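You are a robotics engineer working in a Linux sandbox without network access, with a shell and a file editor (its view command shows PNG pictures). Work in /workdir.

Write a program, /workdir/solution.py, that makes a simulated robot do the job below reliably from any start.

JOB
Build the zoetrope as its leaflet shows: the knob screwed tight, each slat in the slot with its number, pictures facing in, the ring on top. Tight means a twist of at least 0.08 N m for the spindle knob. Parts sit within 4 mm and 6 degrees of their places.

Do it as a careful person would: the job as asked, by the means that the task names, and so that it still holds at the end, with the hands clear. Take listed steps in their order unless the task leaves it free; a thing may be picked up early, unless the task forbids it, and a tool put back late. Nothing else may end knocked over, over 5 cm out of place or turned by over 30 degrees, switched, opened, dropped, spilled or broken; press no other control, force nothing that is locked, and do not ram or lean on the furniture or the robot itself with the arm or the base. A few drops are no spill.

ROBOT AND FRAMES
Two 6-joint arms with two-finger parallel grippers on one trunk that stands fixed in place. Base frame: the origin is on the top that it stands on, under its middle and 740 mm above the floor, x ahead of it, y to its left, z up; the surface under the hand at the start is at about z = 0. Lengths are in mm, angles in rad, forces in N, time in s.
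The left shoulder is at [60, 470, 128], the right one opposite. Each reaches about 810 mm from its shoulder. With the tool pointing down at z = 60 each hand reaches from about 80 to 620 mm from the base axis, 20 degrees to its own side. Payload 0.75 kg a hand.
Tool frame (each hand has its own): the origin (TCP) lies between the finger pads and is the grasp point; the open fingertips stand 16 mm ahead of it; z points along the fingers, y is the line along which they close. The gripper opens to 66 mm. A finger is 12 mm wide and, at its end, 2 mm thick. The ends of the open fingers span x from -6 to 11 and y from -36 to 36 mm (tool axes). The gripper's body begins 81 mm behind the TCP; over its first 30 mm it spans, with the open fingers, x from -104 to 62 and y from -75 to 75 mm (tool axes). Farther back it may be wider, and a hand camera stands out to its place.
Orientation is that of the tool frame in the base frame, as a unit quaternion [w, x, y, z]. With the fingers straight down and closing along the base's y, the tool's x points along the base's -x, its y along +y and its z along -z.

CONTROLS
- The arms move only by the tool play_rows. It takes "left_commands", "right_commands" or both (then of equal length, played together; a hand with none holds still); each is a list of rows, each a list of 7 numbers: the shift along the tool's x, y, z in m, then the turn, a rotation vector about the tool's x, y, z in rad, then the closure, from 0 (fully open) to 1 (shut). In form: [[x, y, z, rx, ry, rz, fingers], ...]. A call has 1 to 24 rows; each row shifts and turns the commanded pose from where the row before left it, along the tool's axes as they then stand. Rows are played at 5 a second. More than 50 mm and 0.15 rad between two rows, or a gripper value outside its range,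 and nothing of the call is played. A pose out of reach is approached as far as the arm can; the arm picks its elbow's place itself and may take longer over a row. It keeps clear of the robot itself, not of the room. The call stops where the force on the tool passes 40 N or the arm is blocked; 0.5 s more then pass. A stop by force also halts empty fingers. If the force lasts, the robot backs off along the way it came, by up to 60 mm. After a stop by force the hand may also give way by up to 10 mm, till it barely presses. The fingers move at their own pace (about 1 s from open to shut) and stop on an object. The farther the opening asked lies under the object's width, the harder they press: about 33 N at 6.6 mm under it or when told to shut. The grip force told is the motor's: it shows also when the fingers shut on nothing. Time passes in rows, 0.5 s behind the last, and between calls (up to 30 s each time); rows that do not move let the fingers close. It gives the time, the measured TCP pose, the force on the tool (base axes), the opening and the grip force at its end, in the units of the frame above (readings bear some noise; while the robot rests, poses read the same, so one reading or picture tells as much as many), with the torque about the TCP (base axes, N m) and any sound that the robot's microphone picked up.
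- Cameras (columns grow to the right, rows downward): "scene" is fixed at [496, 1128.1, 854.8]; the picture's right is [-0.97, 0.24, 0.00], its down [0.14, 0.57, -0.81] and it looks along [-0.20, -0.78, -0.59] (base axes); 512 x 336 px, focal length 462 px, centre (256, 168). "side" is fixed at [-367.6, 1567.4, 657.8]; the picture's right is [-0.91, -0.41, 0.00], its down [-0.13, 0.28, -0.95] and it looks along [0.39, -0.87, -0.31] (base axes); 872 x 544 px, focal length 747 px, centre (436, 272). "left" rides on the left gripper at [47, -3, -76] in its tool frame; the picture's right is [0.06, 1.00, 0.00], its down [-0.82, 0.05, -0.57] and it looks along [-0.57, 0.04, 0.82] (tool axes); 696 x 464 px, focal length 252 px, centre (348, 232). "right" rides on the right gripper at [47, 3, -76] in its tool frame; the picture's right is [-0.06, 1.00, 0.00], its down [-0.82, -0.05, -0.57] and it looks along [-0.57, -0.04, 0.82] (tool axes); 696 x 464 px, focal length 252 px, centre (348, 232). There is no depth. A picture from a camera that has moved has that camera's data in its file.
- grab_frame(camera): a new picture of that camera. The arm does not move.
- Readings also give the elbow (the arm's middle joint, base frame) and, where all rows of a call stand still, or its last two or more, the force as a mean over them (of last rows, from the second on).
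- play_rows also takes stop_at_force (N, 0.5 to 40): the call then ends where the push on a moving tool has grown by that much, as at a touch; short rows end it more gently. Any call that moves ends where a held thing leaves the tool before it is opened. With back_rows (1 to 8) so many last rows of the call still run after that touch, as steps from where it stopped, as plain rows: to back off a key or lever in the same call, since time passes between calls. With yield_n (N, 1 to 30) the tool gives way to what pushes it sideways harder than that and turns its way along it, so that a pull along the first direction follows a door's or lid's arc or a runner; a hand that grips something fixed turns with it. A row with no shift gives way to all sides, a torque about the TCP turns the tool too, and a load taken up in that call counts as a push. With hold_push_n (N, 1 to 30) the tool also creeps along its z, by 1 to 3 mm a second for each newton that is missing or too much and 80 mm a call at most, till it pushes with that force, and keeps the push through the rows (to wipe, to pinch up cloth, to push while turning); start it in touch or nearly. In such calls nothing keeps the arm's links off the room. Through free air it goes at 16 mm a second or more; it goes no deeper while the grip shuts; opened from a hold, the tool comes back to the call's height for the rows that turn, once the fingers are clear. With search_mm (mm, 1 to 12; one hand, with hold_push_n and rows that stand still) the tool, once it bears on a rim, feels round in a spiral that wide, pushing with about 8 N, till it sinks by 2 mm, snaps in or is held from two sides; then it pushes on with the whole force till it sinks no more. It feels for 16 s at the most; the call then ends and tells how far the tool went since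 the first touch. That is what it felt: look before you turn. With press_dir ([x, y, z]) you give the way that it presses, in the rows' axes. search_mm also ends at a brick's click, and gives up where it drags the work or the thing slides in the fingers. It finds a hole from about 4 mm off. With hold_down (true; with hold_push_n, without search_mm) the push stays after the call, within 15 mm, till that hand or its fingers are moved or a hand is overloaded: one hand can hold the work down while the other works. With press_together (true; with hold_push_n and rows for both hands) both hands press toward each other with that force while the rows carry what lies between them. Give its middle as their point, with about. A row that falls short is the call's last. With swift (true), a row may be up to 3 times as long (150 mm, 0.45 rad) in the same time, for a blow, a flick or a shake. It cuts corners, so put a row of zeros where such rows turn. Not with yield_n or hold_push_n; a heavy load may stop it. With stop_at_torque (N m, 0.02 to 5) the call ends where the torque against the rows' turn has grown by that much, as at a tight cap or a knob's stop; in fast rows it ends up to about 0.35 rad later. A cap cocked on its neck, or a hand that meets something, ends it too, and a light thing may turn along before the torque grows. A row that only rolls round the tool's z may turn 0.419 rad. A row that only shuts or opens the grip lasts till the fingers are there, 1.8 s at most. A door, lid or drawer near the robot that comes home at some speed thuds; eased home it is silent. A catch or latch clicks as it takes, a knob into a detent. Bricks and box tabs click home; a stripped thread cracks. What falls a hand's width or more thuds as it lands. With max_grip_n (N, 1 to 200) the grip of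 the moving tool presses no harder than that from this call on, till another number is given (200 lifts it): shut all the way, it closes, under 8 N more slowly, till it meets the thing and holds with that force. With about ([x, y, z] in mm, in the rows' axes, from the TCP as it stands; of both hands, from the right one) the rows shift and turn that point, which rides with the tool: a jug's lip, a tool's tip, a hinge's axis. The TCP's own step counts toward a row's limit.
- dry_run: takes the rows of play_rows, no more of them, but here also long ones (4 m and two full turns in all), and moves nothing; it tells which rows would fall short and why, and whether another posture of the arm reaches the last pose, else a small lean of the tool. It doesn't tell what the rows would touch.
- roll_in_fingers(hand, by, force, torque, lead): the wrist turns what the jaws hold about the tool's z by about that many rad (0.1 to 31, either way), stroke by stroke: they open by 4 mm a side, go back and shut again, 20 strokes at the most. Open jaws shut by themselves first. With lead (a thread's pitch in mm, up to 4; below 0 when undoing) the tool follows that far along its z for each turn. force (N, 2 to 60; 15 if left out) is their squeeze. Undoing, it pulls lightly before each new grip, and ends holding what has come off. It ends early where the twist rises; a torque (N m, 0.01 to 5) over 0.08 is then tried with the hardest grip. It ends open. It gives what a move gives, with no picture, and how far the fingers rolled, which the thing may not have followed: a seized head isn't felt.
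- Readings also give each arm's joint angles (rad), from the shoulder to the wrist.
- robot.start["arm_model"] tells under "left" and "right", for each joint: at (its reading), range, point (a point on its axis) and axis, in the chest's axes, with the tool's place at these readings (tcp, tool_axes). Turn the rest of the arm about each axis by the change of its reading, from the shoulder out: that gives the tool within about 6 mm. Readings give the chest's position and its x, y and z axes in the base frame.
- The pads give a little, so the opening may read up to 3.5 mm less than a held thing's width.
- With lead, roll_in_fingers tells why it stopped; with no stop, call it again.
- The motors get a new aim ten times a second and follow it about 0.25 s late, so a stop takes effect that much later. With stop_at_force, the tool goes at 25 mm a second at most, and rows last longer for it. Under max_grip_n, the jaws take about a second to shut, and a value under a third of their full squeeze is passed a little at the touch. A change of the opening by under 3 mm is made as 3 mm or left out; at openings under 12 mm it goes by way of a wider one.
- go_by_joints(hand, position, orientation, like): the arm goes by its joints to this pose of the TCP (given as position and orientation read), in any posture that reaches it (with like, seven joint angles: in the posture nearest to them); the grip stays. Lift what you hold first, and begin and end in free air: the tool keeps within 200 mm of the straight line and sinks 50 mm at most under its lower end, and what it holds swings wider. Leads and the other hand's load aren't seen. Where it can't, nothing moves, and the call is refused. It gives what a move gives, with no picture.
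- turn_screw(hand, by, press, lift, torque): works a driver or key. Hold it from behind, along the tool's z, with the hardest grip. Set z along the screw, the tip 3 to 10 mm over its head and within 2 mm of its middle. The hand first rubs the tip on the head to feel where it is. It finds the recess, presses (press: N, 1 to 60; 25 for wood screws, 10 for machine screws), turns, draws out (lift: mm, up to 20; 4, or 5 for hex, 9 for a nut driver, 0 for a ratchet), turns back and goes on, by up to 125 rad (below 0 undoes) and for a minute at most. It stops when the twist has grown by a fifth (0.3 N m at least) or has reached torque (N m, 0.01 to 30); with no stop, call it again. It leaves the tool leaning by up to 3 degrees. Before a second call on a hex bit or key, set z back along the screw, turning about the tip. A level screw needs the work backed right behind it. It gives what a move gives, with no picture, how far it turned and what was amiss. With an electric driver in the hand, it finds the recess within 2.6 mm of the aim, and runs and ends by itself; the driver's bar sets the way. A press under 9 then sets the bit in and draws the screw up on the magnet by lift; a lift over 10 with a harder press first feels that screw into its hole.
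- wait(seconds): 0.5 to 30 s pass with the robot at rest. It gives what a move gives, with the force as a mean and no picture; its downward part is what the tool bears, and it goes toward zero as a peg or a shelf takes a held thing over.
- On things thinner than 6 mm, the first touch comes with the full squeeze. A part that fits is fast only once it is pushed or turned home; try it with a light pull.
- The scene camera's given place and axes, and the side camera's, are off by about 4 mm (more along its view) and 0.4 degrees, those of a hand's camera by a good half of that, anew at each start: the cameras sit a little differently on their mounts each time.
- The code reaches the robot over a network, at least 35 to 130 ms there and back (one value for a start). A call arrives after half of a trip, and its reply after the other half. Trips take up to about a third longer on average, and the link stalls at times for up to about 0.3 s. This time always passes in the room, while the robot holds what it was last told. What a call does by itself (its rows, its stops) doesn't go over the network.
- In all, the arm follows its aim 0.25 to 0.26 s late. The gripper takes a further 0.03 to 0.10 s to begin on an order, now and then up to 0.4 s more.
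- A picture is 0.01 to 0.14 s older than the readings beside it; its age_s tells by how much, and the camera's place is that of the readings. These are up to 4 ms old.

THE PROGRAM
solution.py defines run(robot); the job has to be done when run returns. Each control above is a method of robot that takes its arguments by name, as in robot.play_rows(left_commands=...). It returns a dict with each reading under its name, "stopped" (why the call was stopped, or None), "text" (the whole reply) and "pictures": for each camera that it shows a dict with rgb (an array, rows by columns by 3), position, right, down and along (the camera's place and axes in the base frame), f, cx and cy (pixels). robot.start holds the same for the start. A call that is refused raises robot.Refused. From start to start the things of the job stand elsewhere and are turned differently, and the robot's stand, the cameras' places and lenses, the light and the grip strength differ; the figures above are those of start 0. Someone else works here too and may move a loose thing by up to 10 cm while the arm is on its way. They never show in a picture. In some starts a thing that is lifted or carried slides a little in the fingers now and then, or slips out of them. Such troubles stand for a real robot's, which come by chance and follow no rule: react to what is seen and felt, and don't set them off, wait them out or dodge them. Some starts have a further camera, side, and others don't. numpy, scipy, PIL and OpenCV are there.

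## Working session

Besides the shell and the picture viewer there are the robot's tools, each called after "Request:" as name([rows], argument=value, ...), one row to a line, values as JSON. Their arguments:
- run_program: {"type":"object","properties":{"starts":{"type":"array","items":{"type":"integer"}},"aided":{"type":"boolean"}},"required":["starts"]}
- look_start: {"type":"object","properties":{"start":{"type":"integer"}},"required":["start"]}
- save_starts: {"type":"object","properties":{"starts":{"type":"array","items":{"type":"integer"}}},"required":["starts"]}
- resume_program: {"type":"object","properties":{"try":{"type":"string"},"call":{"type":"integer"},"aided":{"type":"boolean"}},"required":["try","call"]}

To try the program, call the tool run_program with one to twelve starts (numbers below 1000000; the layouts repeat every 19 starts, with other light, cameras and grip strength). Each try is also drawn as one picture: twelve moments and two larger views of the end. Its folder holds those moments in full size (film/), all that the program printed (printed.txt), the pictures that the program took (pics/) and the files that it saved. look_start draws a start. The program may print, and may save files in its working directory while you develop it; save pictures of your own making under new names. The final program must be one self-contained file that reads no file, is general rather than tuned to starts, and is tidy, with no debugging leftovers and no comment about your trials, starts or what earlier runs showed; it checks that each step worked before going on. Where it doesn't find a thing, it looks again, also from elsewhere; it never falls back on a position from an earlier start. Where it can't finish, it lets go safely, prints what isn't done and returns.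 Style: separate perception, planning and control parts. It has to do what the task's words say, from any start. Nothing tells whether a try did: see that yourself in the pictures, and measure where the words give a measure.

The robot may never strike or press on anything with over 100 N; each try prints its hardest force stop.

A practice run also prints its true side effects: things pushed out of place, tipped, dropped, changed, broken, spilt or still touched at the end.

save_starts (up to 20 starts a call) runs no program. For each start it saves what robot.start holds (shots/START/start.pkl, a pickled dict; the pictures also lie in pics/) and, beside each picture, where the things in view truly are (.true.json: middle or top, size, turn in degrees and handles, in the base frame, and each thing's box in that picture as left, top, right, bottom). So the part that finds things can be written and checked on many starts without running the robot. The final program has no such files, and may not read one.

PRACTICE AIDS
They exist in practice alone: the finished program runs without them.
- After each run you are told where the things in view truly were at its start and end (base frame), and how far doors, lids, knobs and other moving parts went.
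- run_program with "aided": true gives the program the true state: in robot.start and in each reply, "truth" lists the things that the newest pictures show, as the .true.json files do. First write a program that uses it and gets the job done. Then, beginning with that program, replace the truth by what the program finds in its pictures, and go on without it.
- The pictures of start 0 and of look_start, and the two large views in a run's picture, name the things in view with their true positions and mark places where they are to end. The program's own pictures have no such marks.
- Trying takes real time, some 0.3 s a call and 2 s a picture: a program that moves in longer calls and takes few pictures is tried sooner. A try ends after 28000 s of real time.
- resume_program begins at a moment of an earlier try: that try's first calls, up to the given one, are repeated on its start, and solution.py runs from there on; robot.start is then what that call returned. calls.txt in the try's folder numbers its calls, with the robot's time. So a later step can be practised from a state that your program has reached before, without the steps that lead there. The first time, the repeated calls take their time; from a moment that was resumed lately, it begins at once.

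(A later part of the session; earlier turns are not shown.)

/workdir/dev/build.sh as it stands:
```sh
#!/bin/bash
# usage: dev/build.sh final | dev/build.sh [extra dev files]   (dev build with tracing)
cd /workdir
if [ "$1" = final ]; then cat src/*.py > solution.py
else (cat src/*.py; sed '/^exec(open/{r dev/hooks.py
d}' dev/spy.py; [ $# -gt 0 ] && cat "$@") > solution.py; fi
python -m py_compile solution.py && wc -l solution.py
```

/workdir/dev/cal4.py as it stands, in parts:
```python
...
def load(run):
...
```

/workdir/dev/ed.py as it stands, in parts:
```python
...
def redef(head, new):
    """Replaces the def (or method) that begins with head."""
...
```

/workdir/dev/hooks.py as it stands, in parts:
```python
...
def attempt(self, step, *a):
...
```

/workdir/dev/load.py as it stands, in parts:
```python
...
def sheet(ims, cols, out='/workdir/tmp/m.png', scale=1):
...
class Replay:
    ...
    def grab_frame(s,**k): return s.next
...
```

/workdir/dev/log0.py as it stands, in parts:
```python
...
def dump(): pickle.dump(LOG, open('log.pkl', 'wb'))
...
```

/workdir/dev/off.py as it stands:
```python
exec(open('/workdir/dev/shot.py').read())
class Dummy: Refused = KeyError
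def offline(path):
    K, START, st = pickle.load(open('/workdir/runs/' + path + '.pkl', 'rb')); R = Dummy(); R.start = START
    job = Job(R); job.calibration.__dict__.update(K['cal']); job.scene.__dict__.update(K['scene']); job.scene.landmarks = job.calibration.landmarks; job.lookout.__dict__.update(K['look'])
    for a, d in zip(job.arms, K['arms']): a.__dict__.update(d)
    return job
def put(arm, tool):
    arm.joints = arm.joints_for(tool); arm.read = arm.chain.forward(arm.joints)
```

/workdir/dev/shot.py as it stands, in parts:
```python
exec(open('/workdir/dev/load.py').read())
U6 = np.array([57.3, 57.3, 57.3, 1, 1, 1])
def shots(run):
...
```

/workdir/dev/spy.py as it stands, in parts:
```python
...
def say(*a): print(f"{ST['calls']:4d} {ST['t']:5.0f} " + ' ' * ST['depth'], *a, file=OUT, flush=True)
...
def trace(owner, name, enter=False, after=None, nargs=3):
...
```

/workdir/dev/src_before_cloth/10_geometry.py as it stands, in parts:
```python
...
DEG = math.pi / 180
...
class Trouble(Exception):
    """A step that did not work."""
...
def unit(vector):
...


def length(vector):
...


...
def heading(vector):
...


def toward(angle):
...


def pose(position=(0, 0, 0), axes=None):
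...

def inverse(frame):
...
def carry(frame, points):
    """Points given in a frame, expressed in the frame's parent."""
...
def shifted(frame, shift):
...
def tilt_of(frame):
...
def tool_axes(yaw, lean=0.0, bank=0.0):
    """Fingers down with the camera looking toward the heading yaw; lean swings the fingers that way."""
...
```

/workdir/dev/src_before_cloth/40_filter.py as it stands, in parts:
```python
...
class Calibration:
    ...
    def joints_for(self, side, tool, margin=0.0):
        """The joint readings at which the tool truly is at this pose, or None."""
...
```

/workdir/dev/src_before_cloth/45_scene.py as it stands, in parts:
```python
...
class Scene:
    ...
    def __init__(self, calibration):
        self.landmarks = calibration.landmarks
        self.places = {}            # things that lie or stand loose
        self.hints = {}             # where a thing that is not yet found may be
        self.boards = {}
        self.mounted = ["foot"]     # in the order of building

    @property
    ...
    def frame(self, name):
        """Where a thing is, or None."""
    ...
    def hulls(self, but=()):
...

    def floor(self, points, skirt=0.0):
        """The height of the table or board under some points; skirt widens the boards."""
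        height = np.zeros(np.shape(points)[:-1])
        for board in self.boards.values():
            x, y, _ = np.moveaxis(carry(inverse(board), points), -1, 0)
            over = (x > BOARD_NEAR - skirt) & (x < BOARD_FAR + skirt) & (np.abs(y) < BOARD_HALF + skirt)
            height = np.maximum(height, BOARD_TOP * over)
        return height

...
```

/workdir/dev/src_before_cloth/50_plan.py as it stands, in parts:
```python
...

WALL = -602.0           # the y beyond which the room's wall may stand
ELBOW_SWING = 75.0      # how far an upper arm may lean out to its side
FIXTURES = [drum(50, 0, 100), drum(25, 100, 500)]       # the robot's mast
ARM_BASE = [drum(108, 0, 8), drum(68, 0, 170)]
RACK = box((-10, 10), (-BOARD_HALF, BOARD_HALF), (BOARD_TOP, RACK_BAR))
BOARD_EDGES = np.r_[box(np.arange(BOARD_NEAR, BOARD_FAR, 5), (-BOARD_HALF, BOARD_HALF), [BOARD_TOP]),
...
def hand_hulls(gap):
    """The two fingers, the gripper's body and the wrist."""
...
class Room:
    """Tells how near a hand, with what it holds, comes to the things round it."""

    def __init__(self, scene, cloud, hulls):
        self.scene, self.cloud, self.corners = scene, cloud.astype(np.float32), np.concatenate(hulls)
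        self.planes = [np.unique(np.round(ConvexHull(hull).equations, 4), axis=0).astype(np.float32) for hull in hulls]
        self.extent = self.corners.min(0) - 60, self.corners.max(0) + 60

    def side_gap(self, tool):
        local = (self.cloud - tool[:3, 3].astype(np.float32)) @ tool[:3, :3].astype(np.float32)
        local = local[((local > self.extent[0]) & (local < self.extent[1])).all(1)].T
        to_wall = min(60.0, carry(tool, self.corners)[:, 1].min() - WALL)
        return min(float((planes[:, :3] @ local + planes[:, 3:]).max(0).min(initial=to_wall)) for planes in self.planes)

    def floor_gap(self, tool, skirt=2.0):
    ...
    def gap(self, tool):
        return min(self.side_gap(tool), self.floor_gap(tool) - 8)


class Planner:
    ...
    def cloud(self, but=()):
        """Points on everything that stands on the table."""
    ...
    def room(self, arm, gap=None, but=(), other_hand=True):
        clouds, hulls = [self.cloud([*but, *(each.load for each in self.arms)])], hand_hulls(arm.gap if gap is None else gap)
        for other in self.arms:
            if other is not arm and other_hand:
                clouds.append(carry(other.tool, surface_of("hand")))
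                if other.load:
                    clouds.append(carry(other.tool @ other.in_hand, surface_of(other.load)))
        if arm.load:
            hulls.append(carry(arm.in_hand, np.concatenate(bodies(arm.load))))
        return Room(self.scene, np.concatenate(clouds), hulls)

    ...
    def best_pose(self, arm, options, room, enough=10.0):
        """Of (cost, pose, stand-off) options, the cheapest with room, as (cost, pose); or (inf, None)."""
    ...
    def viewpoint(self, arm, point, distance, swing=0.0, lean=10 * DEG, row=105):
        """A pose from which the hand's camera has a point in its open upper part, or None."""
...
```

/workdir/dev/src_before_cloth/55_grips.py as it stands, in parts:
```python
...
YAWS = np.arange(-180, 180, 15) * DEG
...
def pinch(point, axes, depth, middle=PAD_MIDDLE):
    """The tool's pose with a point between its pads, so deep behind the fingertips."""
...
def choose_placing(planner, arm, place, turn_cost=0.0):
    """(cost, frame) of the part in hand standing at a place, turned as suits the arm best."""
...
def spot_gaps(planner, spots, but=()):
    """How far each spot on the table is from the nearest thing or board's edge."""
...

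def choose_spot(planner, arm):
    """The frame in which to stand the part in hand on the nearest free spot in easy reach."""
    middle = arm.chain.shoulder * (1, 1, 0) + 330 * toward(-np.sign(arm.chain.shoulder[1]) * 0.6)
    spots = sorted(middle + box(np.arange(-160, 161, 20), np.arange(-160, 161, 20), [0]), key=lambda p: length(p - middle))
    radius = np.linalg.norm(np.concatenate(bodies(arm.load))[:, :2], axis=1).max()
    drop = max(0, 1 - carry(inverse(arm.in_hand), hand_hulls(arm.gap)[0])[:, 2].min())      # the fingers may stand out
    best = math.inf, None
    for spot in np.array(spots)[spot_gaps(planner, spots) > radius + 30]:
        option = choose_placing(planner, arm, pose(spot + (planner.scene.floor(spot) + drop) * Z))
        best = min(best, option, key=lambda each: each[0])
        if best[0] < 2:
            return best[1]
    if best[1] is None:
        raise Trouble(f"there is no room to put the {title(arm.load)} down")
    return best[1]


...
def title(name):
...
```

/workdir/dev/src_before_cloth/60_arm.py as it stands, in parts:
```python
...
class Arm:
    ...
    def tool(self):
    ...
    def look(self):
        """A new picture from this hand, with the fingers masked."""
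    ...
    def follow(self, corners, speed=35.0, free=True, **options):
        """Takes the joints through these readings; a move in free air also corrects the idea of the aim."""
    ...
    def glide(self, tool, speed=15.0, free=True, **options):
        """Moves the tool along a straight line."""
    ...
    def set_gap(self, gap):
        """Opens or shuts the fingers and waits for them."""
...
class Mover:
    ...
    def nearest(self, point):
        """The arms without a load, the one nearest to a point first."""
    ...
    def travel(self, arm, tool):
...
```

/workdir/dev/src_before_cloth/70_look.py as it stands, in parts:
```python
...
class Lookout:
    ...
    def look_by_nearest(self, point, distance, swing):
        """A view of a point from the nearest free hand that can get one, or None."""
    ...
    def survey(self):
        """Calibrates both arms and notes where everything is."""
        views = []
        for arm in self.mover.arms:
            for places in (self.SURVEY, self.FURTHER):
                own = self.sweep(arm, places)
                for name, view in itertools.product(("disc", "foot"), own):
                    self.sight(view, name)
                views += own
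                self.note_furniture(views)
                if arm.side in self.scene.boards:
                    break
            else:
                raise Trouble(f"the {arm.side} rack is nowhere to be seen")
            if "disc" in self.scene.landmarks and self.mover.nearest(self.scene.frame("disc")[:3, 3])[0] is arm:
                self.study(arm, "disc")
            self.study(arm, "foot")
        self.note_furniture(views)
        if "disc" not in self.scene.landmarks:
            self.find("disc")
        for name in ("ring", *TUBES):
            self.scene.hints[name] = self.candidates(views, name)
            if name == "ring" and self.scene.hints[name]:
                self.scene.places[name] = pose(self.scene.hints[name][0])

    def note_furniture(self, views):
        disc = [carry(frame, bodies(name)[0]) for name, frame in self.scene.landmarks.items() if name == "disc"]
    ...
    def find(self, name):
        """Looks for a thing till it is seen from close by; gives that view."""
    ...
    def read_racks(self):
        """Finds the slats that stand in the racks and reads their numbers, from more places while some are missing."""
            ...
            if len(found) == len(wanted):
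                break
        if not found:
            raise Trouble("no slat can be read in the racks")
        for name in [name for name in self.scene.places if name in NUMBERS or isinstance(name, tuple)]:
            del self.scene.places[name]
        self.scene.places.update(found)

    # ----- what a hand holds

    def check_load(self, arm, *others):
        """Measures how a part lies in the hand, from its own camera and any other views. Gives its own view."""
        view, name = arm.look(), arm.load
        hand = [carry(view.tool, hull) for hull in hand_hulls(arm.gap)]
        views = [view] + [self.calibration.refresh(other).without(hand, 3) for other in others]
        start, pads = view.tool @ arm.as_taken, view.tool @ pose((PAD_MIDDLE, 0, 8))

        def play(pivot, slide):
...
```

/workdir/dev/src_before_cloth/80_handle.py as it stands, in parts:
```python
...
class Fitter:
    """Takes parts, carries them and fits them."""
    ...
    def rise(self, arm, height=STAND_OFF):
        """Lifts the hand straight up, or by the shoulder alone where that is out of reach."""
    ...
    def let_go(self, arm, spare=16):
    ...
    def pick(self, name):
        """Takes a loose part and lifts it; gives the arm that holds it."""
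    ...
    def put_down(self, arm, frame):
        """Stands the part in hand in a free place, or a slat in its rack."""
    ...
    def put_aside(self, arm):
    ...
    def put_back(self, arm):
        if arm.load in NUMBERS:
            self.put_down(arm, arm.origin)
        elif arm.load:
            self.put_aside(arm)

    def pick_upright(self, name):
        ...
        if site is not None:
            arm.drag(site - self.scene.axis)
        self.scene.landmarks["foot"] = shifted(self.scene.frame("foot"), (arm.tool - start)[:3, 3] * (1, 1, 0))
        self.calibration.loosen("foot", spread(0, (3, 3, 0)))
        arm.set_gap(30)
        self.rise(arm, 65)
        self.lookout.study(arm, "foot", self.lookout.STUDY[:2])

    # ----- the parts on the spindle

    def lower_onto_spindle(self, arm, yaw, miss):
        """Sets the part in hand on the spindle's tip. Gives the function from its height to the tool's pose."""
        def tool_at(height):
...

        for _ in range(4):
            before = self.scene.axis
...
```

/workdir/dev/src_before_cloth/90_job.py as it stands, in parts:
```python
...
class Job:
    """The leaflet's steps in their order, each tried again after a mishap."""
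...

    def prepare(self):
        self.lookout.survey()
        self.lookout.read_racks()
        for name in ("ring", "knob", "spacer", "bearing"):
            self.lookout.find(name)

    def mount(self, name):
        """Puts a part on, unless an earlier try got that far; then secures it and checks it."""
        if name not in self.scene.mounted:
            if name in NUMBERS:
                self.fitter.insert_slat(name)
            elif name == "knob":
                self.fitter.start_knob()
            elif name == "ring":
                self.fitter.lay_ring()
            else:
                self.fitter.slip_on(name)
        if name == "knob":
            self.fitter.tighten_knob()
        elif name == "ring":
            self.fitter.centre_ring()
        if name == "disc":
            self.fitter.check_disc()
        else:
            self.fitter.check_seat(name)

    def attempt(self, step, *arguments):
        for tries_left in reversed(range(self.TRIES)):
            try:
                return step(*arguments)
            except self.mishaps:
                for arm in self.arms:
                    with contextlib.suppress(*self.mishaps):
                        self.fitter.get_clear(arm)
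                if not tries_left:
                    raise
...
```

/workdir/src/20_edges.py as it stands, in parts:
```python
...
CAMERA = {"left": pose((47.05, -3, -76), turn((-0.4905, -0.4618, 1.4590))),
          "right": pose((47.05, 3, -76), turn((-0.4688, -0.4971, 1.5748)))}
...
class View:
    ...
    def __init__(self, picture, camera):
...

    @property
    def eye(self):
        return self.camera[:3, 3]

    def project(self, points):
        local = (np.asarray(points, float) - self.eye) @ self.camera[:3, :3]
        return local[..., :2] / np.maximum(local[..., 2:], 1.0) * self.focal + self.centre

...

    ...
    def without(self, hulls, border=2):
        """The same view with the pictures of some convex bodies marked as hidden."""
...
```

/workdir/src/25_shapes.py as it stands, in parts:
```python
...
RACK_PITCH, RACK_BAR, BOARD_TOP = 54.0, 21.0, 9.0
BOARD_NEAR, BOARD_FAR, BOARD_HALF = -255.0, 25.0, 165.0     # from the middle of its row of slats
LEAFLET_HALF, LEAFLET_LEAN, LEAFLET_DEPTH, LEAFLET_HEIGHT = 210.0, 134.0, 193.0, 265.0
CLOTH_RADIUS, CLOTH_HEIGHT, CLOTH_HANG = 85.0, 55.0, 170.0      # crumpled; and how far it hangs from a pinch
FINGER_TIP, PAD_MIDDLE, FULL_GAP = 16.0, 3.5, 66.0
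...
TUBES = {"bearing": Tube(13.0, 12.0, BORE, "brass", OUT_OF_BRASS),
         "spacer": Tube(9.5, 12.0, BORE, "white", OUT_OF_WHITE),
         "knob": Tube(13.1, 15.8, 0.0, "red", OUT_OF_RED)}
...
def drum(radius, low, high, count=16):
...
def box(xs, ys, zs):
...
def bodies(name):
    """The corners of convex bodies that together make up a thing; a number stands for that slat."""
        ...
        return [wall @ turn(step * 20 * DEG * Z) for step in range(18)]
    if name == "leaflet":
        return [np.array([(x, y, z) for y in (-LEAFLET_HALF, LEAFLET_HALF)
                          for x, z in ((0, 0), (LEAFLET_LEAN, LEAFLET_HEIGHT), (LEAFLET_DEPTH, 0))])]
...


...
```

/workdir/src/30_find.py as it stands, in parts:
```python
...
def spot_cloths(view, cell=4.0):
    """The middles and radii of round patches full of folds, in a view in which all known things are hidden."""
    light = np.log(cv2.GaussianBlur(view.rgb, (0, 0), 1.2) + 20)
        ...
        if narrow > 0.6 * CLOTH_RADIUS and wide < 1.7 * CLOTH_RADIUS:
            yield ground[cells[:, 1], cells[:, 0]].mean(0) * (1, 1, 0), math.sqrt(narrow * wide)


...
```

```bash
cd /workdir; python - <<'E'
import sys; sys.path.insert(0,'dev'); from ed import *
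# shapes
sub('''    if name == "leaflet":
        return [np.array''','''    if name == "cloth":
        return [drum(CLOTH_RADIUS, 0, CLOTH_HEIGHT)]
    if name == "leaflet":
        return [np.array''')
sub('''"""The middles and radii of round patches full of folds, in a view in which all known things are hidden."""''',
    '''"""The middles of round patches full of folds, in a view in which all known things are hidden."""''')
sub('''.mean(0) * (1, 1, 0), math.sqrt(narrow * wide)''','''.mean(0) * (1, 1, 0)''')
# scene
sub('''        self.boards = {}
''','''        self.boards = {}
        self.cloths = []            # the middles of crumpled cloths, under which a small part may lie
''')
sub('''    def floor(self, points, skirt=0.0):''','''    @property
    def far_wall(self):
        """The x beyond which the wall behind the leaflet may stand."""
        return self.places["leaflet"][0, 3] + LEAFLET_DEPTH if "leaflet" in self.places else math.inf

    def floor(self, points, skirt=0.0):''')
# room
sub('''WALL = -602.0           # the y beyond which the room's wall may stand''','''SIDE_WALL = -602.0      # the y beyond which the wall on the right may stand''')
sub('''RACK = box((-10, 10)''','''HANGING_CLOTH = [drum(0.85 * CLOTH_RADIUS, -CLOTH_HANG, 0)]
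BOARD = box((BOARD_NEAR, BOARD_FAR), (-BOARD_HALF, BOARD_HALF), (0, RACK_BAR))
RACK = box((-10, 10)''')
sub('''    def __init__(self, scene, cloud, hulls):
        self.scene, self.cloud, self.corners = scene, cloud.astype(np.float32), np.concatenate(hulls)
''','''    def __init__(self, scene, cloud, hulls, hanging=None):
        self.scene, self.cloud, self.corners = scene, cloud.astype(np.float32), np.concatenate(hulls)
        self.hanging = hanging and Room(scene, cloud, hanging)
''')
sub('''        to_wall = min(60.0, carry(tool, self.corners)[:, 1].min() - WALL)
''','''        xs, ys, _ = carry(tool, self.corners).T
        to_wall = min(60.0, ys.min() - SIDE_WALL, self.scene.far_wall - xs.max())
''')
sub('''        return min(self.side_gap(tool), self.floor_gap(tool) - 8)
''','''        below = self.hanging.gap(pose(tool[:3, 3])) if self.hanging else math.inf
        return min(self.side_gap(tool), self.floor_gap(tool) - 8, below)
''')
sub('''        if arm.load:
            hulls.append(carry(arm.in_hand''','''        if arm.load == "cloth":
            return Room(self.scene, np.concatenate(clouds), hulls, HANGING_CLOTH)
        if arm.load:
            hulls.append(carry(arm.in_hand''')
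redef("def choose_spot(planner, arm):",'''
def free_spots(planner, arm, room):
    """Spots in a hand's easy reach with this much room round them, the handiest first."""
    middle = arm.chain.shoulder * (1, 1, 0) + 330 * toward(-np.sign(arm.chain.shoulder[1]) * 0.6)
    spots = box(np.arange(-220, 161, 20), np.arange(-200, 201, 20), [0])
    spots = middle + spots[np.argsort(np.linalg.norm(spots, axis=1), kind="stable")]
    return spots[(spot_gaps(planner, spots) > room) & (np.abs(spots[:, 1]) < abs(arm.chain.shoulder[1]) - room / 2)]


def choose_spot(planner, arm):
    """The frame in which to stand the part in hand on a free spot."""
    radius = np.linalg.norm(np.concatenate(bodies(arm.load))[:, :2], axis=1).max()
    drop = max(0, 1 - carry(inverse(arm.in_hand), hand_hulls(arm.gap)[0])[:, 2].min())      # the fingers may stand out
    best = math.inf, None
    for spot in free_spots(planner, arm, radius + 30):
        option = choose_placing(planner, arm, pose(spot + (planner.scene.floor(spot) + drop) * Z))
        best = min(best, option, key=lambda each: each[0])
        if best[0] < 2:
            return best[1]
    if best[1] is None:
        raise Trouble(f"there is no room to put the {title(arm.load)} down")
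    return best[1]


def choose_cloth_pinch(planner, arm, place, yaws):
    """The pose in which a hand has a cloth's middle, with its fingertips above any small part under it; or None."""
    point = place * (1, 1, 0) + (planner.scene.floor(place) + 17) * Z
    options = [(lean ** 2, pinch(point, tool_axes(yaw, lean), 0), CLOTH_HANG * Z)
               for yaw in yaws for lean in np.arange(0, 41, 8) * DEG]
    return planner.best_pose(arm, options, Room(planner.scene, planner.cloud(["cloth", *TUBES]), hand_hulls(FULL_GAP)))[1]


def choose_cloth_way(planner, start, goal=None):
    """The hand that carries a cloth unturned to a place, or else to a free spot; its pose at each end; that place."""
    for arm in sorted(planner.arms, key=lambda arm: length(start - arm.chain.shoulder)):
        first = choose_cloth_pinch(planner, arm, start, YAWS if goal is None else [planner.scene.cloth_yaw])
''')
E
```

```text
(no output)
```

```bash
cd /workdir; python - <<'E'
import sys; sys.path.insert(0,'dev'); from ed import *
redef("def choose_cloth_pinch(planner, arm, place, yaws):", "")
redef("def choose_cloth_way(planner, start, goal=None):", '''
def choose_cloth_way(planner, arm, start, goal):
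    """A hand's poses at both ends for carrying a cloth unturned; the fingertips stay above any part under it."""
    def best(place, yaw):
        point = place + (planner.scene.floor(place) + 17) * Z
        options = [(lean ** 2, pinch(point, tool_axes(yaw, lean), 0), CLOTH_HANG * Z) for lean in np.arange(0, 41, 8) * DEG]
        return planner.best_pose(arm, options, room)

    room = Room(planner.scene, planner.cloud(["cloth", *TUBES]), hand_hulls(FULL_GAP))
    ways = [(best(start, yaw), best(goal, yaw)) for yaw in YAWS]
    (_, first), (_, second) = min(ways, key=lambda way: way[0][0] + way[1][0])
    if first is None or second is None:
        raise Trouble("the cloth is out of reach")
    return first, second
''')
# lookout
sub('''                self.scene.places[name] = pose(self.scene.hints[name][0])
''','''                self.scene.places[name] = pose(self.scene.hints[name][0])
        self.scene.cloths = self.cloths_in(views)
''')
sub('''    # ----- what a hand holds
''','''    # ----- cloths

    def cloths_in(self, views):
        """The middles of the crumpled cloths that some views show."""
        hulls = self.scene.hulls(but=["cloth", *TUBES]) + [carry(board, BOARD) for board in self.scene.boards.values()]
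        hulls += FIXTURES + [hull + arm.chain.shoulder * (1, 1, 0) for arm in self.mover.arms for hull in ARM_BASE]
        seen, middles = [middle for view in views for middle in spot_cloths(view.without(hulls, 4))], []
        while seen:
            middles.append(np.median([each for each in seen if length(each - seen[0]) < CLOTH_RADIUS], 0))
            seen = [each for each in seen if length(each - seen[0]) >= CLOTH_RADIUS]
        return middles

    def cloth_near(self, place):
        """The middle of the cloth at a place as it shows from above, or None."""
        views = [self.look_by_nearest(place + CLOTH_HEIGHT / 2 * Z, 330, swing) for swing in (0, -0.4)]
        middles = self.cloths_in([view for view in views if view is not None])
        return next((middle for middle in middles if length(middle - place) < 1.5 * CLOTH_RADIUS), None)

    # ----- what a hand holds
''')
E
sed -n '/^def free_spots/,/^def better_site/p' src/55_grips.py | tail -22
cat > dev/t.py <<'E'
exec(open('/workdir/dev/off.py').read())
job=offline('024_start72/k_bearing'); job.scene.cloths=[]
P=job.planner; L=job.arms[0]
c=np.array([665,410,0.])
for row in (105,150,200,232):
  for d in (250,300,350):
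    for sw in (0,):
        t=P.viewpoint(L,c+25*Z,d,swing=sw,row=row)
        if t is None: print(row,d,None); continue
        cam=t@CAMERA['left']; r=c+25*Z-cam[:3,3]
        print(row,d,t[:3,3],'lean',round(tilt_of(t@pose(axes=np.diag([-1,1,-1])))/DEG),'yaw',round(heading(-t[:3,0])/DEG),'ray from vertical',round(math.degrees(math.acos(-unit(r)[2]))),round(length(r)))
sp=free_spots(P,L,CLOTH_RADIUS+15); print(sp[:5])
for t in choose_cloth_way(P,L,c,sp[0]): print(t[:3,3],tilt_of(t@pose(axes=np.diag([-1,1,-1])))/DEG,heading(-t[:3,0])/DEG)
E
python dev/t.py
```

```text
            return best[1]
    if best[1] is None:
        raise Trouble(f"there is no room to put the {title(arm.load)} down")
    return best[1]


def choose_cloth_way(planner, arm, start, goal):
    """A hand's poses at both ends for carrying a cloth unturned; the fingertips stay above any part under it."""
    def best(place, yaw):
        point = place + (planner.scene.floor(place) + 17) * Z
        options = [(lean ** 2, pinch(point, tool_axes(yaw, lean), 0), CLOTH_HANG * Z) for lean in np.arange(0, 41, 8) * DEG]
        return planner.best_pose(arm, options, room)

    room = Room(planner.scene, planner.cloud(["cloth", *TUBES]), hand_hulls(FULL_GAP))
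    ways = [(best(start, yaw), best(goal, yaw)) for yaw in YAWS]
    (_, first), (_, second) = min(ways, key=lambda way: way[0][0] + way[1][0])
    if first is None or second is None:
        raise Trouble("the cloth is out of reach")
    return first, second


def better_site(planner):
105 250 [602.67 417.01 184.8 ] lean 25 yaw -6 ray from vertical 33 250
105 300 [575.26 419.29 226.55] lean 25 yaw -6 ray from vertical 33 300
105 350 [547.86 421.57 268.31] lean 25 yaw -6 ray from vertical 33 350
150 250 [572.59 417.75 161.55] lean 25 yaw -6 ray from vertical 42 250
150 300 [539.17 420.18 198.66] lean 25 yaw -6 ray from vertical 42 300
150 350 [505.74 422.61 235.77] lean 25 yaw -6 ray from vertical 42 350
200 250 [571.27 415.25 155.66] lean 10 yaw -6 ray from vertical 38 250
200 300 [540.62 416.87 195.13] lean 10 yaw -6 ray from vertical 38 300
200 350 [509.96 418.5  234.6 ] lean 10 yaw -6 ray from vertical 38 350
232 250 [547.64 415.96 134.76] lean 10 yaw -6 ray from vertical 45 250
232 300 [512.26 417.73 170.05] lean 10 yaw -6 ray from vertical 45 300
232 350 [476.88 419.51 205.33] lean 10 yaw -6 ray from vertical 45 350
[[112.17 263.79   0.  ]
 [112.17 243.79   0.  ]
 [112.17 223.79   0.  ]
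 [112.17 203.79   0.  ]
 [112.17 183.79   0.  ]]
[658.42 406.2   31.51] 40.00000000000001 29.999999999999996
[105.59 259.99  31.51] 40.00000000000001 29.999999999999996
```

```bash
cd /workdir; python - <<'E'
import sys; sys.path.insert(0,'dev'); from ed import *
sub('''        options = [(lean ** 2, pinch(point, tool_axes(yaw, lean), 0), CLOTH_HANG * Z) for lean in np.arange(0, 41, 8) * DEG]
''','''        options = [(3 * lean ** 2, pinch(point, tool_axes(yaw, lean), 0), CLOTH_HANG * Z)
                   for lean in np.arange(0, 41, 8) * DEG]
''')
sub('''    # ----- the parts on the spindle
''','''    # ----- cloths

    def carry_cloth(self, arm, start, goal, deeper=0.0):
        """Pinches a cloth's middle, lifts it clear and lays it down at another place."""
        first, second = choose_cloth_way(self.planner, arm, start, goal)
        arm.set_gap(FULL_GAP)
        self.mover.travel(arm, shifted(first, 2 * CLOTH_HEIGHT * Z))
        arm.glide(shifted(first, -deeper * Z), 10)
        arm.set_gap(0)
        arm.load, arm.in_hand, arm.origin = "cloth", pose(), first
        self.scene.places.pop("cloth", None)
        self.rise(arm, CLOTH_HANG)
        self.lay_cloth(arm, second)

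    def lay_cloth(self, arm, tool):
        self.mover.travel(arm, shifted(tool, CLOTH_HANG * Z))
        arm.glide(tool, 10)
        self.let_go(arm, FULL_GAP)
        self.rise(arm, 2 * CLOTH_HEIGHT)

    def take_cloth_off(self, home):
        """Lays a cloth on a free spot."""
        arm = self.mover.nearest(home)[0]
        for deeper, spot in itertools.product((0, 6, 12), free_spots(self.planner, arm, CLOTH_RADIUS + 15)[:1]):
            self.carry_cloth(arm, home, spot, deeper)
            if self.lookout.cloth_near(home) is None:
                self.scene.places["cloth"] = pose(spot)
                return
        raise Trouble("the cloth cannot be taken off")

    def put_cloth_back(self, home):
        """Lays the cloth where it was, and shifts it while its middle shows too far from there."""
        arm, spot = self.mover.nearest(home)[0], self.scene.frame("cloth")[:3, 3]
        for deeper in (6, 6, 12, 12):
            self.carry_cloth(arm, spot, home, deeper)
            middle = self.lookout.cloth_near(home)
            if middle is not None:
                if length(middle - home) < 25:
                    return
                spot = middle
        raise Trouble("the cloth is not back in its place")

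    # ----- the parts on the spindle
''')
sub('''            self.put_down(arm, arm.origin)
        elif arm.load:''','''            self.put_down(arm, arm.origin)
        elif arm.load == "cloth":
            self.lay_cloth(arm, arm.origin)
        elif arm.load:''')
redef("    def prepare(self):",'''
    def prepare(self):
        self.lookout.survey()
        self.lookout.read_racks()
        self.lookout.find("ring")
        for name in TUBES:
            with contextlib.suppress(Trouble):
                self.lookout.find(name)
        for place in self.scene.cloths:
            if self.under(place, 1.6 * CLOTH_RADIUS):
                home = self.lookout.cloth_near(place)
                if home is not None and self.under(home, CLOTH_RADIUS):
                    self.uncover(home)
        for name in TUBES:
            if name not in self.scene.places:
                raise Trouble(f"the {name} is nowhere to be seen")

    def under(self, place, radius):
        """The small parts that lie this near a place, or are not found and so may."""
        return [name for name in TUBES
                if name not in self.scene.places or length(self.scene.frame(name)[:3, 3] - place) < radius]

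    def uncover(self, home):
        """Takes a cloth off, stands the small parts that lay under or beside it in the open, and lays it back."""
        self.fitter.take_cloth_off(home)
        for name in self.under(home, 2 * CLOTH_RADIUS):
            self.scene.hints.setdefault(name, [home])
            with contextlib.suppress(Trouble):
                self.lookout.find(name)
                self.attempt(lambda: self.fitter.put_aside(self.fitter.pick(name)))
        try:
            self.fitter.put_cloth_back(home)
        except Trouble as trouble:
            print(f"Not done: {trouble}.")
''')
E
cat >> dev/hooks.py <<'E'
trace(Lookout, 'cloths_in', nargs=0)
trace(Lookout, 'cloth_near')
trace(None, 'choose_cloth_way', nargs=4)
for n in ('carry_cloth', 'take_cloth_off', 'put_cloth_back'): trace(Fitter, n, True, nargs=5)
trace(Fitter, 'lay_cloth', nargs=3)
E
cat > dev/e17.py <<'E'
_lay = Fitter.lay_cloth
def lay(self, arm, tool):
    say('cloth gap', arm.gap); JOB.robot.grab_frame(camera='scene'); _lay(self, arm, tool); JOB.robot.grab_frame(camera='scene')
Fitter.lay_cloth = lay
Job.ORDER = ()
E
dev/build.sh dev/e17.py
```

```text
2816 solution.py
```

Request:
run_program(starts=[9,15], aided=true)

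```text
start 9: the program ran to its end; ended at 338 s after 192 calls; force stops 0; side effects: none; picture: runs/031_start9/film.png
truly, at the start (base frame, mm): zoetrope foot middle [350.0, 39.0, 47.0], turned -77.0 degrees; slotted disc middle [249.0, 420.0, 21.0], turned 11.0 degrees; white spacer middle [701.0, 278.0, 6.0], turned 79.0 degrees; picture slat middle [497.0, -230.0, 52.0], turned -86.0 degrees; picture slat middle [511.0, 366.0, 52.0], turned -90.0 degrees; picture slat middle [511.0, 204.0, 52.0], turned -90.0 degrees; picture slat middle [511.0, 474.0, 52.0], turned -90.0 degrees; picture slat middle [494.0, -176.0, 52.0], turned -86.0 degrees; picture slat middle [511.0, 312.0, 52.0], turned -90.0 degrees; picture slat middle [511.0, 420.0, 52.0], turned -90.0 degrees; picture slat middle [491.0, -122.0, 52.0], turned -86.0 degrees; picture slat middle [501.0, -284.0, 52.0], turned -86.0 degrees; picture slat middle [511.0, 258.0, 52.0], turned -90.0 degrees; top ring middle [320.0, -173.0, 17.0], turned -106.0 degrees; spindle knob middle [409.0, -301.0, 18.0], turned -2.0 degrees; disc board middle [396.0, 339.0, 11.0], turned -90.0 degrees
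truly, at the end (base frame, mm): zoetrope foot middle [350.0, 39.0, 47.0], turned -77.0 degrees; brass bearing middle [212.0, 278.0, 6.0], turned -54.0 degrees; slotted disc middle [249.0, 420.0, 21.0], turned 11.0 degrees; white spacer middle [701.0, 278.0, 6.0], turned 79.0 degrees; picture slat middle [497.0, -230.0, 52.0], turned -86.0 degrees; picture slat middle [511.0, 366.0, 52.0], turned -90.0 degrees; picture slat middle [508.0, -391.0, 52.0], turned -86.0 degrees; picture slat middle [511.0, 204.0, 52.0], turned -90.0 degrees; picture slat middle [511.0, 474.0, 52.0], turned -90.0 degrees; picture slat middle [494.0, -176.0, 52.0], turned -86.0 degrees; picture slat middle [511.0, 312.0, 52.0], turned -90.0 degrees; picture slat middle [504.0, -337.0, 52.0], turned -86.0 degrees; picture slat middle [511.0, 420.0, 52.0], turned -90.0 degrees; picture slat middle [491.0, -122.0, 52.0], turned -86.0 degrees; picture slat middle [501.0, -284.0, 52.0], turned -86.0 degrees; picture slat middle [511.0, 258.0, 52.0], turned -90.0 degrees
truly, parts that move: room door lever turns from 0 (shut) to 40 (open) degrees: -0 at the start, -0 to -0 on the way, -0 at the end
The zoetrope is built.

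start 15: the program ran to its end; ended at 232 s after 125 calls; force stops 0; side effects: none; picture: runs/031_start15/film.png
truly, at the start (base frame, mm): zoetrope foot middle [314.0, 6.0, 47.0], turned -117.0 degrees; brass bearing middle [428.0, 229.0, 15.0], turned -141.0 degrees; slotted disc middle [242.0, 399.0, 22.0], turned 92.0 degrees; white spacer middle [632.0, 456.0, 6.0], turned -130.0 degrees; picture slat middle [506.0, -249.0, 52.0], turned -92.0 degrees; picture slat middle [480.0, 352.0, 52.0], turned -96.0 degrees; picture slat middle [501.0, -411.0, 52.0], turned -92.0 degrees; picture slat middle [463.0, 191.0, 52.0], turned -96.0 degrees; picture slat middle [491.0, 460.0, 52.0], turned -96.0 degrees; picture slat middle [508.0, -195.0, 52.0], turned -92.0 degrees; picture slat middle [474.0, 299.0, 52.0], turned -96.0 degrees; picture slat middle [502.0, -357.0, 52.0], turned -92.0 degrees; picture slat middle [485.0, 406.0, 52.0], turned -96.0 degrees; picture slat middle [510.0, -141.0, 52.0], turned -92.0 degrees; picture slat middle [504.0, -303.0, 52.0], turned -92.0 degrees; picture slat middle [469.0, 245.0, 52.0], turned -96.0 degrees
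truly, at the end (base frame, mm): zoetrope foot middle [314.0, 6.0, 47.0], turned -117.0 degrees; brass bearing middle [428.0, 229.0, 15.0], turned -141.0 degrees; slotted disc middle [242.0, 399.0, 22.0], turned 92.0 degrees; white spacer middle [326.0, 280.0, 15.0], turned -85.0 degrees; picture slat middle [506.0, -249.0, 52.0], turned -92.0 degrees; picture slat middle [479.0, 352.0, 52.0], turned -96.0 degrees; picture slat middle [501.0, -411.0, 52.0], turned -92.0 degrees; picture slat middle [463.0, 191.0, 52.0], turned -96.0 degrees; picture slat middle [490.0, 460.0, 52.0], turned -96.0 degrees; picture slat middle [508.0, -195.0, 52.0], turned -92.0 degrees; picture slat middle [474.0, 298.0, 52.0], turned -96.0 degrees; picture slat middle [502.0, -357.0, 52.0], turned -92.0 degrees; picture slat middle [485.0, 406.0, 52.0], turned -96.0 degrees; picture slat middle [510.0, -141.0, 52.0], turned -92.0 degrees; picture slat middle [504.0, -303.0, 52.0], turned -92.0 degrees; picture slat middle [469.0, 245.0, 52.0], turned -96.0 degrees
The zoetrope is built.
```

```bash
cd /workdir; grep -v "sight\|candidates\|likeliest" runs/031_start9/out.txt | cut -c1-200 | tail -75; grep -v "sight\|candidates\|likeliest" runs/031_start15/out.txt | cut -c1-200 | tail -40; python - <<'E'
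exec(open('/workdir/dev/load.py').read())
ims=[]
for r in ('031_start9','031_start15'):
    for f in sorted(glob.glob(f'runs/{r}/pics/*scene.png')):
        im=cv2.imread(f)[...,::-1].copy(); cv2.putText(im,r[4:]+' '+f[-13:-10],(5,20),0,.7,(255,255,0),2); ims.append(im)
sheet(ims,4,scale=0.9)
E
```

```text
   0     0  survey 
  13    18   study L disc
  19    28   study L foot
  38    54   study R foot
  44    63   cloths_in  -> ([676.3 390.8   0. ],[ 499.9 -545.8    0. ])
  44    63  read_racks 
  54    87  read_racks  -> None [(1, [502.0, -225.0]), (2, [510.0, 374.0]), (3, [513.0, -387.0]), (4, [513.0, 212.0]), (5, [509.0, 482.0]), (6, [498.0, -171.0]), (7, [512.0, 320.0]), (8, [509.0, -333.
  54    87  find ring
  56    89   recognise ring [ 328.5 -164.5    9. ] -> v26 est [ 323.5 -169.1   18.7] ^0.2>-0 true [320.0, -173.0, 17.0] ^0>-106.0
  56    89  find bearing
  58    93   recognise bearing [ 564. -465.    0.] -> None 
  60    96   recognise bearing [ 603.  -487.5    0. ] -> None 
  62   100   recognise bearing [ 600. -510.    0.] -> None 
  66   108   recognise bearing [ 487.5 -484.5    0. ] -> None 
  68   112   recognise bearing [ 496.5 -255.     9. ] -> None 
  74   120   recognise bearing [ 522.  -469.5    0. ] -> None 
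  88   140   recognise bearing [ 487.5 -484.5    0. ] -> None 
  92   146   recognise bearing [ 564. -465.    0.] -> None 
  94   153   recognise bearing [ 613.5 -616.5    0. ] -> None 
 105   176   recognise bearing [ 603.  -484.5    0. ] -> None 
 130   213   TROUBLE find the bearing is nowhere to be seen
 130   213  find spacer
 132   218   recognise spacer [702.  286.5   0. ] -> v63 est [701.9 288.    5.8] ^0.2>0 true [701.0, 278.0, 6.0] ^0>79.0
 132   218  find knob
 135   224   recognise knob [ 412.5 -297.     9. ] -> v64 est [ 414.2 -297.6   17.1] ^0.7>-0 
 140   230  cloths_in  -> ([682.2 411.4   0. ])
 140   230  cloth_near [676.3 390.8   0. ] -> [682.2 411.4   0. ]
 140   230  take_cloth_off [682.2 411.4   0. ]
 140   230   carry_cloth L [682.2 411.4   0. ] [372.2 283.9   0. ] 0
 140   230    choose_cloth_way L [682.2 411.4   0. ] [372.2 283.9   0. ] -> ([674.6 411.4  31.5]^140.0>180,[375.7 283.9  42. ]^180.0>180)
 144   243    cloth gap 2.9
 150   259    lay_cloth L [375.7 283.9  42. ]^180.0>180 -> None
 155   262   cloths_in  -> ()
 155   262   cloth_near [682.2 411.4   0. ] -> None
 155   262  find bearing
 157   264   recognise bearing [682.2 411.4   0. ] -> v71 est [689.4 396.    5.9] ^0.3>0 true [689.0, 387.0, 6.0] ^0>-69.0
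 157   264  pick bearing
 157   264   choose_grip bearing -> (L,[-3.9  0.  19.6]^148.0>-180,48.00) tool [685.5 396.   19.5]^31.7>-0
 160   267   refit v72 bearing -> True fit(0.65,58) d[-0.7  0.3  0.   0.5 -0.3 -1. ] est [689.9 395.9   4.9] ^0.9>-0 true [689.0, 387.0, 6.0] ^0>-69.0
 165   273   close_on L -> True gap 23.1 off [-0.1 -0.6  0.4  2.6  1.6 -0.7]
 166   275  put_aside L
 166   275   put_down L [212.2 283.9   0.4]^0.0>15
 170   284    lower 11.1 went 8.5 [-141.7  240.5   -0.9] gap 23.1
 173   288  find spacer
 176   296   recognise spacer [701.9 288.   -0.2] -> v73 est [702.  288.    5.9] ^0.4>0 true [701.0, 278.0, 6.0] ^0>79.0
 176   296  pick spacer
 176   296   TROUBLE choose_grip no hand can take the spacer
 176   296  EXC Trouble('no hand can take the spacer') [('<lambda>', 2612), ('pick', 2202), ('take_hold', 2183), ('choose_grip', 1369)]
 176   296  pick spacer
 176   296   TROUBLE choose_grip no hand can take the spacer
 176   296  EXC Trouble('no hand can take the spacer') [('<lambda>', 2612), ('pick', 2202), ('take_hold', 2183), ('choose_grip', 1369)]
 176   296  pick spacer
 176   296   TROUBLE choose_grip no hand can take the spacer
 176   296  EXC Trouble('no hand can take the spacer') [('<lambda>', 2612), ('pick', 2202), ('take_hold', 2183), ('choose_grip', 1369)]
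 176   296  put_cloth_back [682.2 411.4   0. ]
 176   296   carry_cloth L [372.2 283.9   0. ] [682.2 411.4   0. ] 6
 176   296    choose_cloth_way L [372.2 283.9   0. ] [682.2 411.4   0. ] -> ([375.7 283.9  42. ]^180.0>180,[674.6 411.4  31.5]^140.0>180)
 180   316    cloth gap 2.9
 186   333    lay_cloth L [674.6 411.4  31.5]^140.0>180 -> None
 191   336   cloths_in  -> ([673.2 421.4   0. ])
 191   336   cloth_near [682.2 411.4   0. ] -> [673.2 421.4   0. ]
 192   338  KEPT end
 192   338  END ['foot'] cpu 52
  38    56   study R foot
  44    68   cloths_in  -> ([671.6 413.    0. ],[ 501.3 -541.     0. ])
  44    68  read_racks 
  54    91  read_racks  -> None [(1, [517.0, -250.0]), (2, [484.0, 358.0]), (3, [511.0, -412.0]), (4, [469.0, 197.0]), (5, [493.0, 466.0]), (6, [520.0, -196.0]), (7, [480.0, 304.0]), (8, [513.0, -359.
  54    91  find ring
  56    94   recognise ring [ 338.5 -217.     9. ] -> v26 est [ 337.  -220.7   18.9] ^0.2>-0 
  56    94  find bearing
  59    98   recognise bearing [435. 234.   9.] -> v27 est [434.7 233.5  14.7] ^0.1>0 true [428.0, 229.0, 15.0] ^0>-141.0
  59    98  find spacer
  61   102   recognise spacer [637.5 463.5   0. ] -> None 
  63   104   recognise spacer [616.5 447.    0. ] -> v29 est [635.1 463.    6. ] ^0.2>0 true [632.0, 456.0, 6.0] ^0>-130.0
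  63   104  find knob
  66   110   recognise knob [ 288.  -370.5    9. ] -> v30 est [ 291.2 -371.2   16.9] ^0.6>-0 
  71   116  cloths_in  -> ([691.  418.8   0. ])
  71   116  cloth_near [671.6 413.    0. ] -> [691.  418.8   0. ]
  71   116  take_cloth_off [691.  418.8   0. ]
  71   116   carry_cloth L [691.  418.8   0. ] [112.2 263.6   0. ] 0
  71   116    choose_cloth_way L [691.  418.8   0. ] [112.2 263.6   0. ] -> ([684.4 415.   31.5]^140.0>-150,[105.6 259.8  31.5]^140.0>-150)
  75   129    cloth gap 4.5
  81   148    lay_cloth L [105.6 259.8  31.5]^140.0>-150 -> None
  86   154   cloths_in  -> ()
  86   154   cloth_near [691.  418.8   0. ] -> None
  86   154  find spacer
  88   156   recognise spacer [635.1 463.    0. ] -> v37 est [636.3 463.1   5.9] ^0.2>0 true [632.0, 456.0, 6.0] ^0>-130.0
  88   156  pick spacer
  88   156   choose_grip spacer -> (L,[ 0.9 -3.4 17.5]^180.0>105,41.00) tool [637.2 459.8  17.4]^0.2>-75
  91   162   refit v38 spacer -> True fit(0.97,77) d[-0.1  0.  -0.   0.2 -0.7  0.1] est [636.5 462.4   6. ] ^0.3>-0 true [632.0, 456.0, 6.0] ^0>-130.0
 100   171   close_on L -> True gap 17.6 off [ 0.6 -0.1  0.2  0.3  0.6 -0.5]
 101   173  put_aside L
 101   173   put_down L [332.2 283.6   9. ]^0.0>45
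 105   184    lower 11.2 went 6.9 [ 10.5 275.5   9.4] gap 17.6
 108   189  put_cloth_back [691.  418.8   0. ]
 108   189   carry_cloth L [112.2 263.6   0. ] [691.  418.8   0. ] 6
 108   189    choose_cloth_way L [112.2 263.6   0. ] [691.  418.8   0. ] -> ([105.6 259.8  31.5]^140.0>-150,[684.4 415.   31.5]^140.0>-150)
 113   206    cloth gap 9.0
 119   225    lay_cloth L [684.4 415.   31.5]^140.0>-150 -> None
 124   229   cloths_in  -> ([683.1 422.    0. ])
 124   229   cloth_near [691.  418.8   0. ] -> [683.1 422.    0. ]
 125   232  KEPT end
 125   232  END ['foot'] cpu 34
```

View /workdir/tmp/m.png

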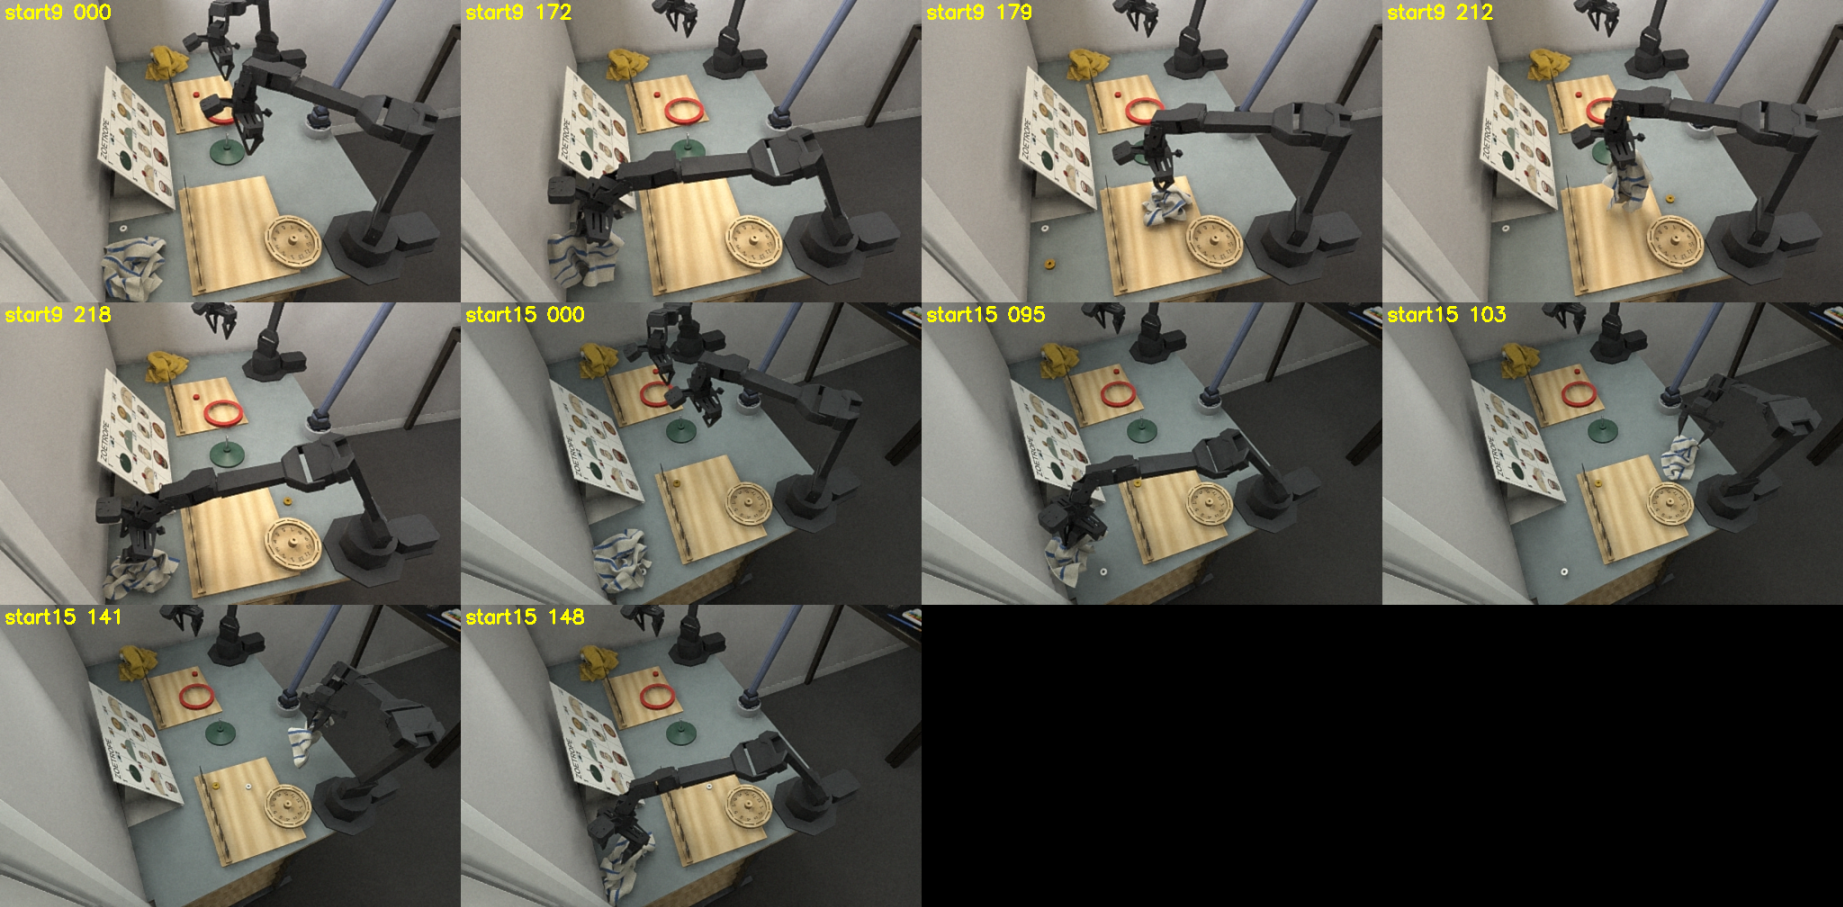

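```bash
cd /workdir; cat > dev/e18.py <<'E'
def build(self):
    L, R = self.arms
    R.follow([R.joints_for(pose((300, -330, 300), tool_axes(90 * DEG, 20 * DEG)))])
    R.follow([R.joints_for(pose((300, -170, 300), tool_axes(90 * DEG, 62 * DEG)))])
    out = []
    for gap in (66, 30):
      L.set_gap(gap)
      for yaw in (-180, -150, -135, -120, -90, -60, -45, -30, 0, 45)[::1 if gap == 66 else -3]:
        L.follow([L.joints_for(pose((300, 130, 190), tool_axes(yaw * DEG)))])
        v = R.look(); out.append((v.id, L.tool, L.gap))
    pickle.dump(out, open('hand.pkl', 'wb'))
Job.build = build
Job.withdraw = lambda self: None
E
dev/build.sh dev/e18.py
```

```text
2824 solution.py
```

Request:
run_program(starts=[16], aided=true)

```text
start 16: the program ran to its end; ended at 42 s after 32 calls; force stops 0; side effects: none; picture: runs/032_start16/film.png
truly, at the start (base frame, mm): zoetrope foot middle [324.0, 32.0, 47.0], turned -89.0 degrees; brass bearing middle [222.0, 68.0, 6.0], turned 33.0 degrees; slotted disc middle [237.0, 285.0, 22.0], turned 166.0 degrees; white spacer middle [284.0, 416.0, 15.0], turned -1.0 degrees; picture slat middle [496.0, -243.0, 52.0], turned -91.0 degrees; picture slat middle [487.0, 372.0, 52.0], turned -89.0 degrees; picture slat middle [494.0, -405.0, 52.0], turned -91.0 degrees; picture slat middle [490.0, 210.0, 52.0], turned -89.0 degrees; picture slat middle [485.0, 480.0, 52.0], turned -89.0 degrees; picture slat middle [497.0, -189.0, 52.0], turned -91.0 degrees; picture slat middle [488.0, 318.0, 52.0], turned -89.0 degrees; picture slat middle [495.0, -351.0, 52.0], turned -91.0 degrees; picture slat middle [486.0, 426.0, 52.0], turned -89.0 degrees; picture slat middle [498.0, -135.0, 52.0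], turned -91.0 degrees; picture slat middle [495.0, -297.0, 52.0], turned -91.0 degrees; picture slat middle [489.0, 264.0, 52.0], turned -89.0 degrees
truly, at the end (base frame, mm): zoetrope foot middle [324.0, 32.0, 47.0], turned -89.0 degrees; brass bearing middle [222.0, 68.0, 6.0], turned 33.0 degrees; slotted disc middle [237.0, 285.0, 22.0], turned 166.0 degrees; white spacer middle [284.0, 416.0, 15.0], turned -1.0 degrees; picture slat middle [496.0, -243.0, 52.0], turned -91.0 degrees; picture slat middle [487.0, 372.0, 52.0], turned -89.0 degrees; picture slat middle [494.0, -405.0, 52.0], turned -91.0 degrees; picture slat middle [490.0, 210.0, 52.0], turned -89.0 degrees; picture slat middle [485.0, 480.0, 52.0], turned -89.0 degrees; picture slat middle [497.0, -189.0, 52.0], turned -91.0 degrees; picture slat middle [488.0, 318.0, 52.0], turned -89.0 degrees; picture slat middle [495.0, -351.0, 52.0], turned -91.0 degrees; picture slat middle [486.0, 426.0, 52.0], turned -89.0 degrees; picture slat middle [498.0, -135.0, 52.0], turned -91.0 degrees; picture slat middle [495.0, -297.0, 52.0], turned -91.0 degrees; picture slat middle [489.0, 264.0, 52.0], turned -89.0 degrees
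The zoetrope is built.
```

```bash
cd /workdir; cat > dev/t.py <<'E'
exec(open('/workdir/dev/shot.py').read())
g=shots('032_start16'); H=pickle.load(open('runs/032_start16/hand.pkl','rb')); ims=[]
for i,T,gap in H:
    v=g(i); im=cv2.resize((255*(v.rgb/255)**0.55).astype(np.uint8),None,fx=2,fy=2,interpolation=cv2.INTER_CUBIC)
    for h in hand_hulls(gap):
        cv2.polylines(im,[cv2.convexHull((v.project(carry(T,h))*2+1).astype(np.int32))],True,(255,255,0),1)
    ims.append(im[0:560,400:1000][::-1,::-1].copy())
sheet(ims[:12],4,scale=0.75)
E
python dev/t.py
```

```text
(no output)
```

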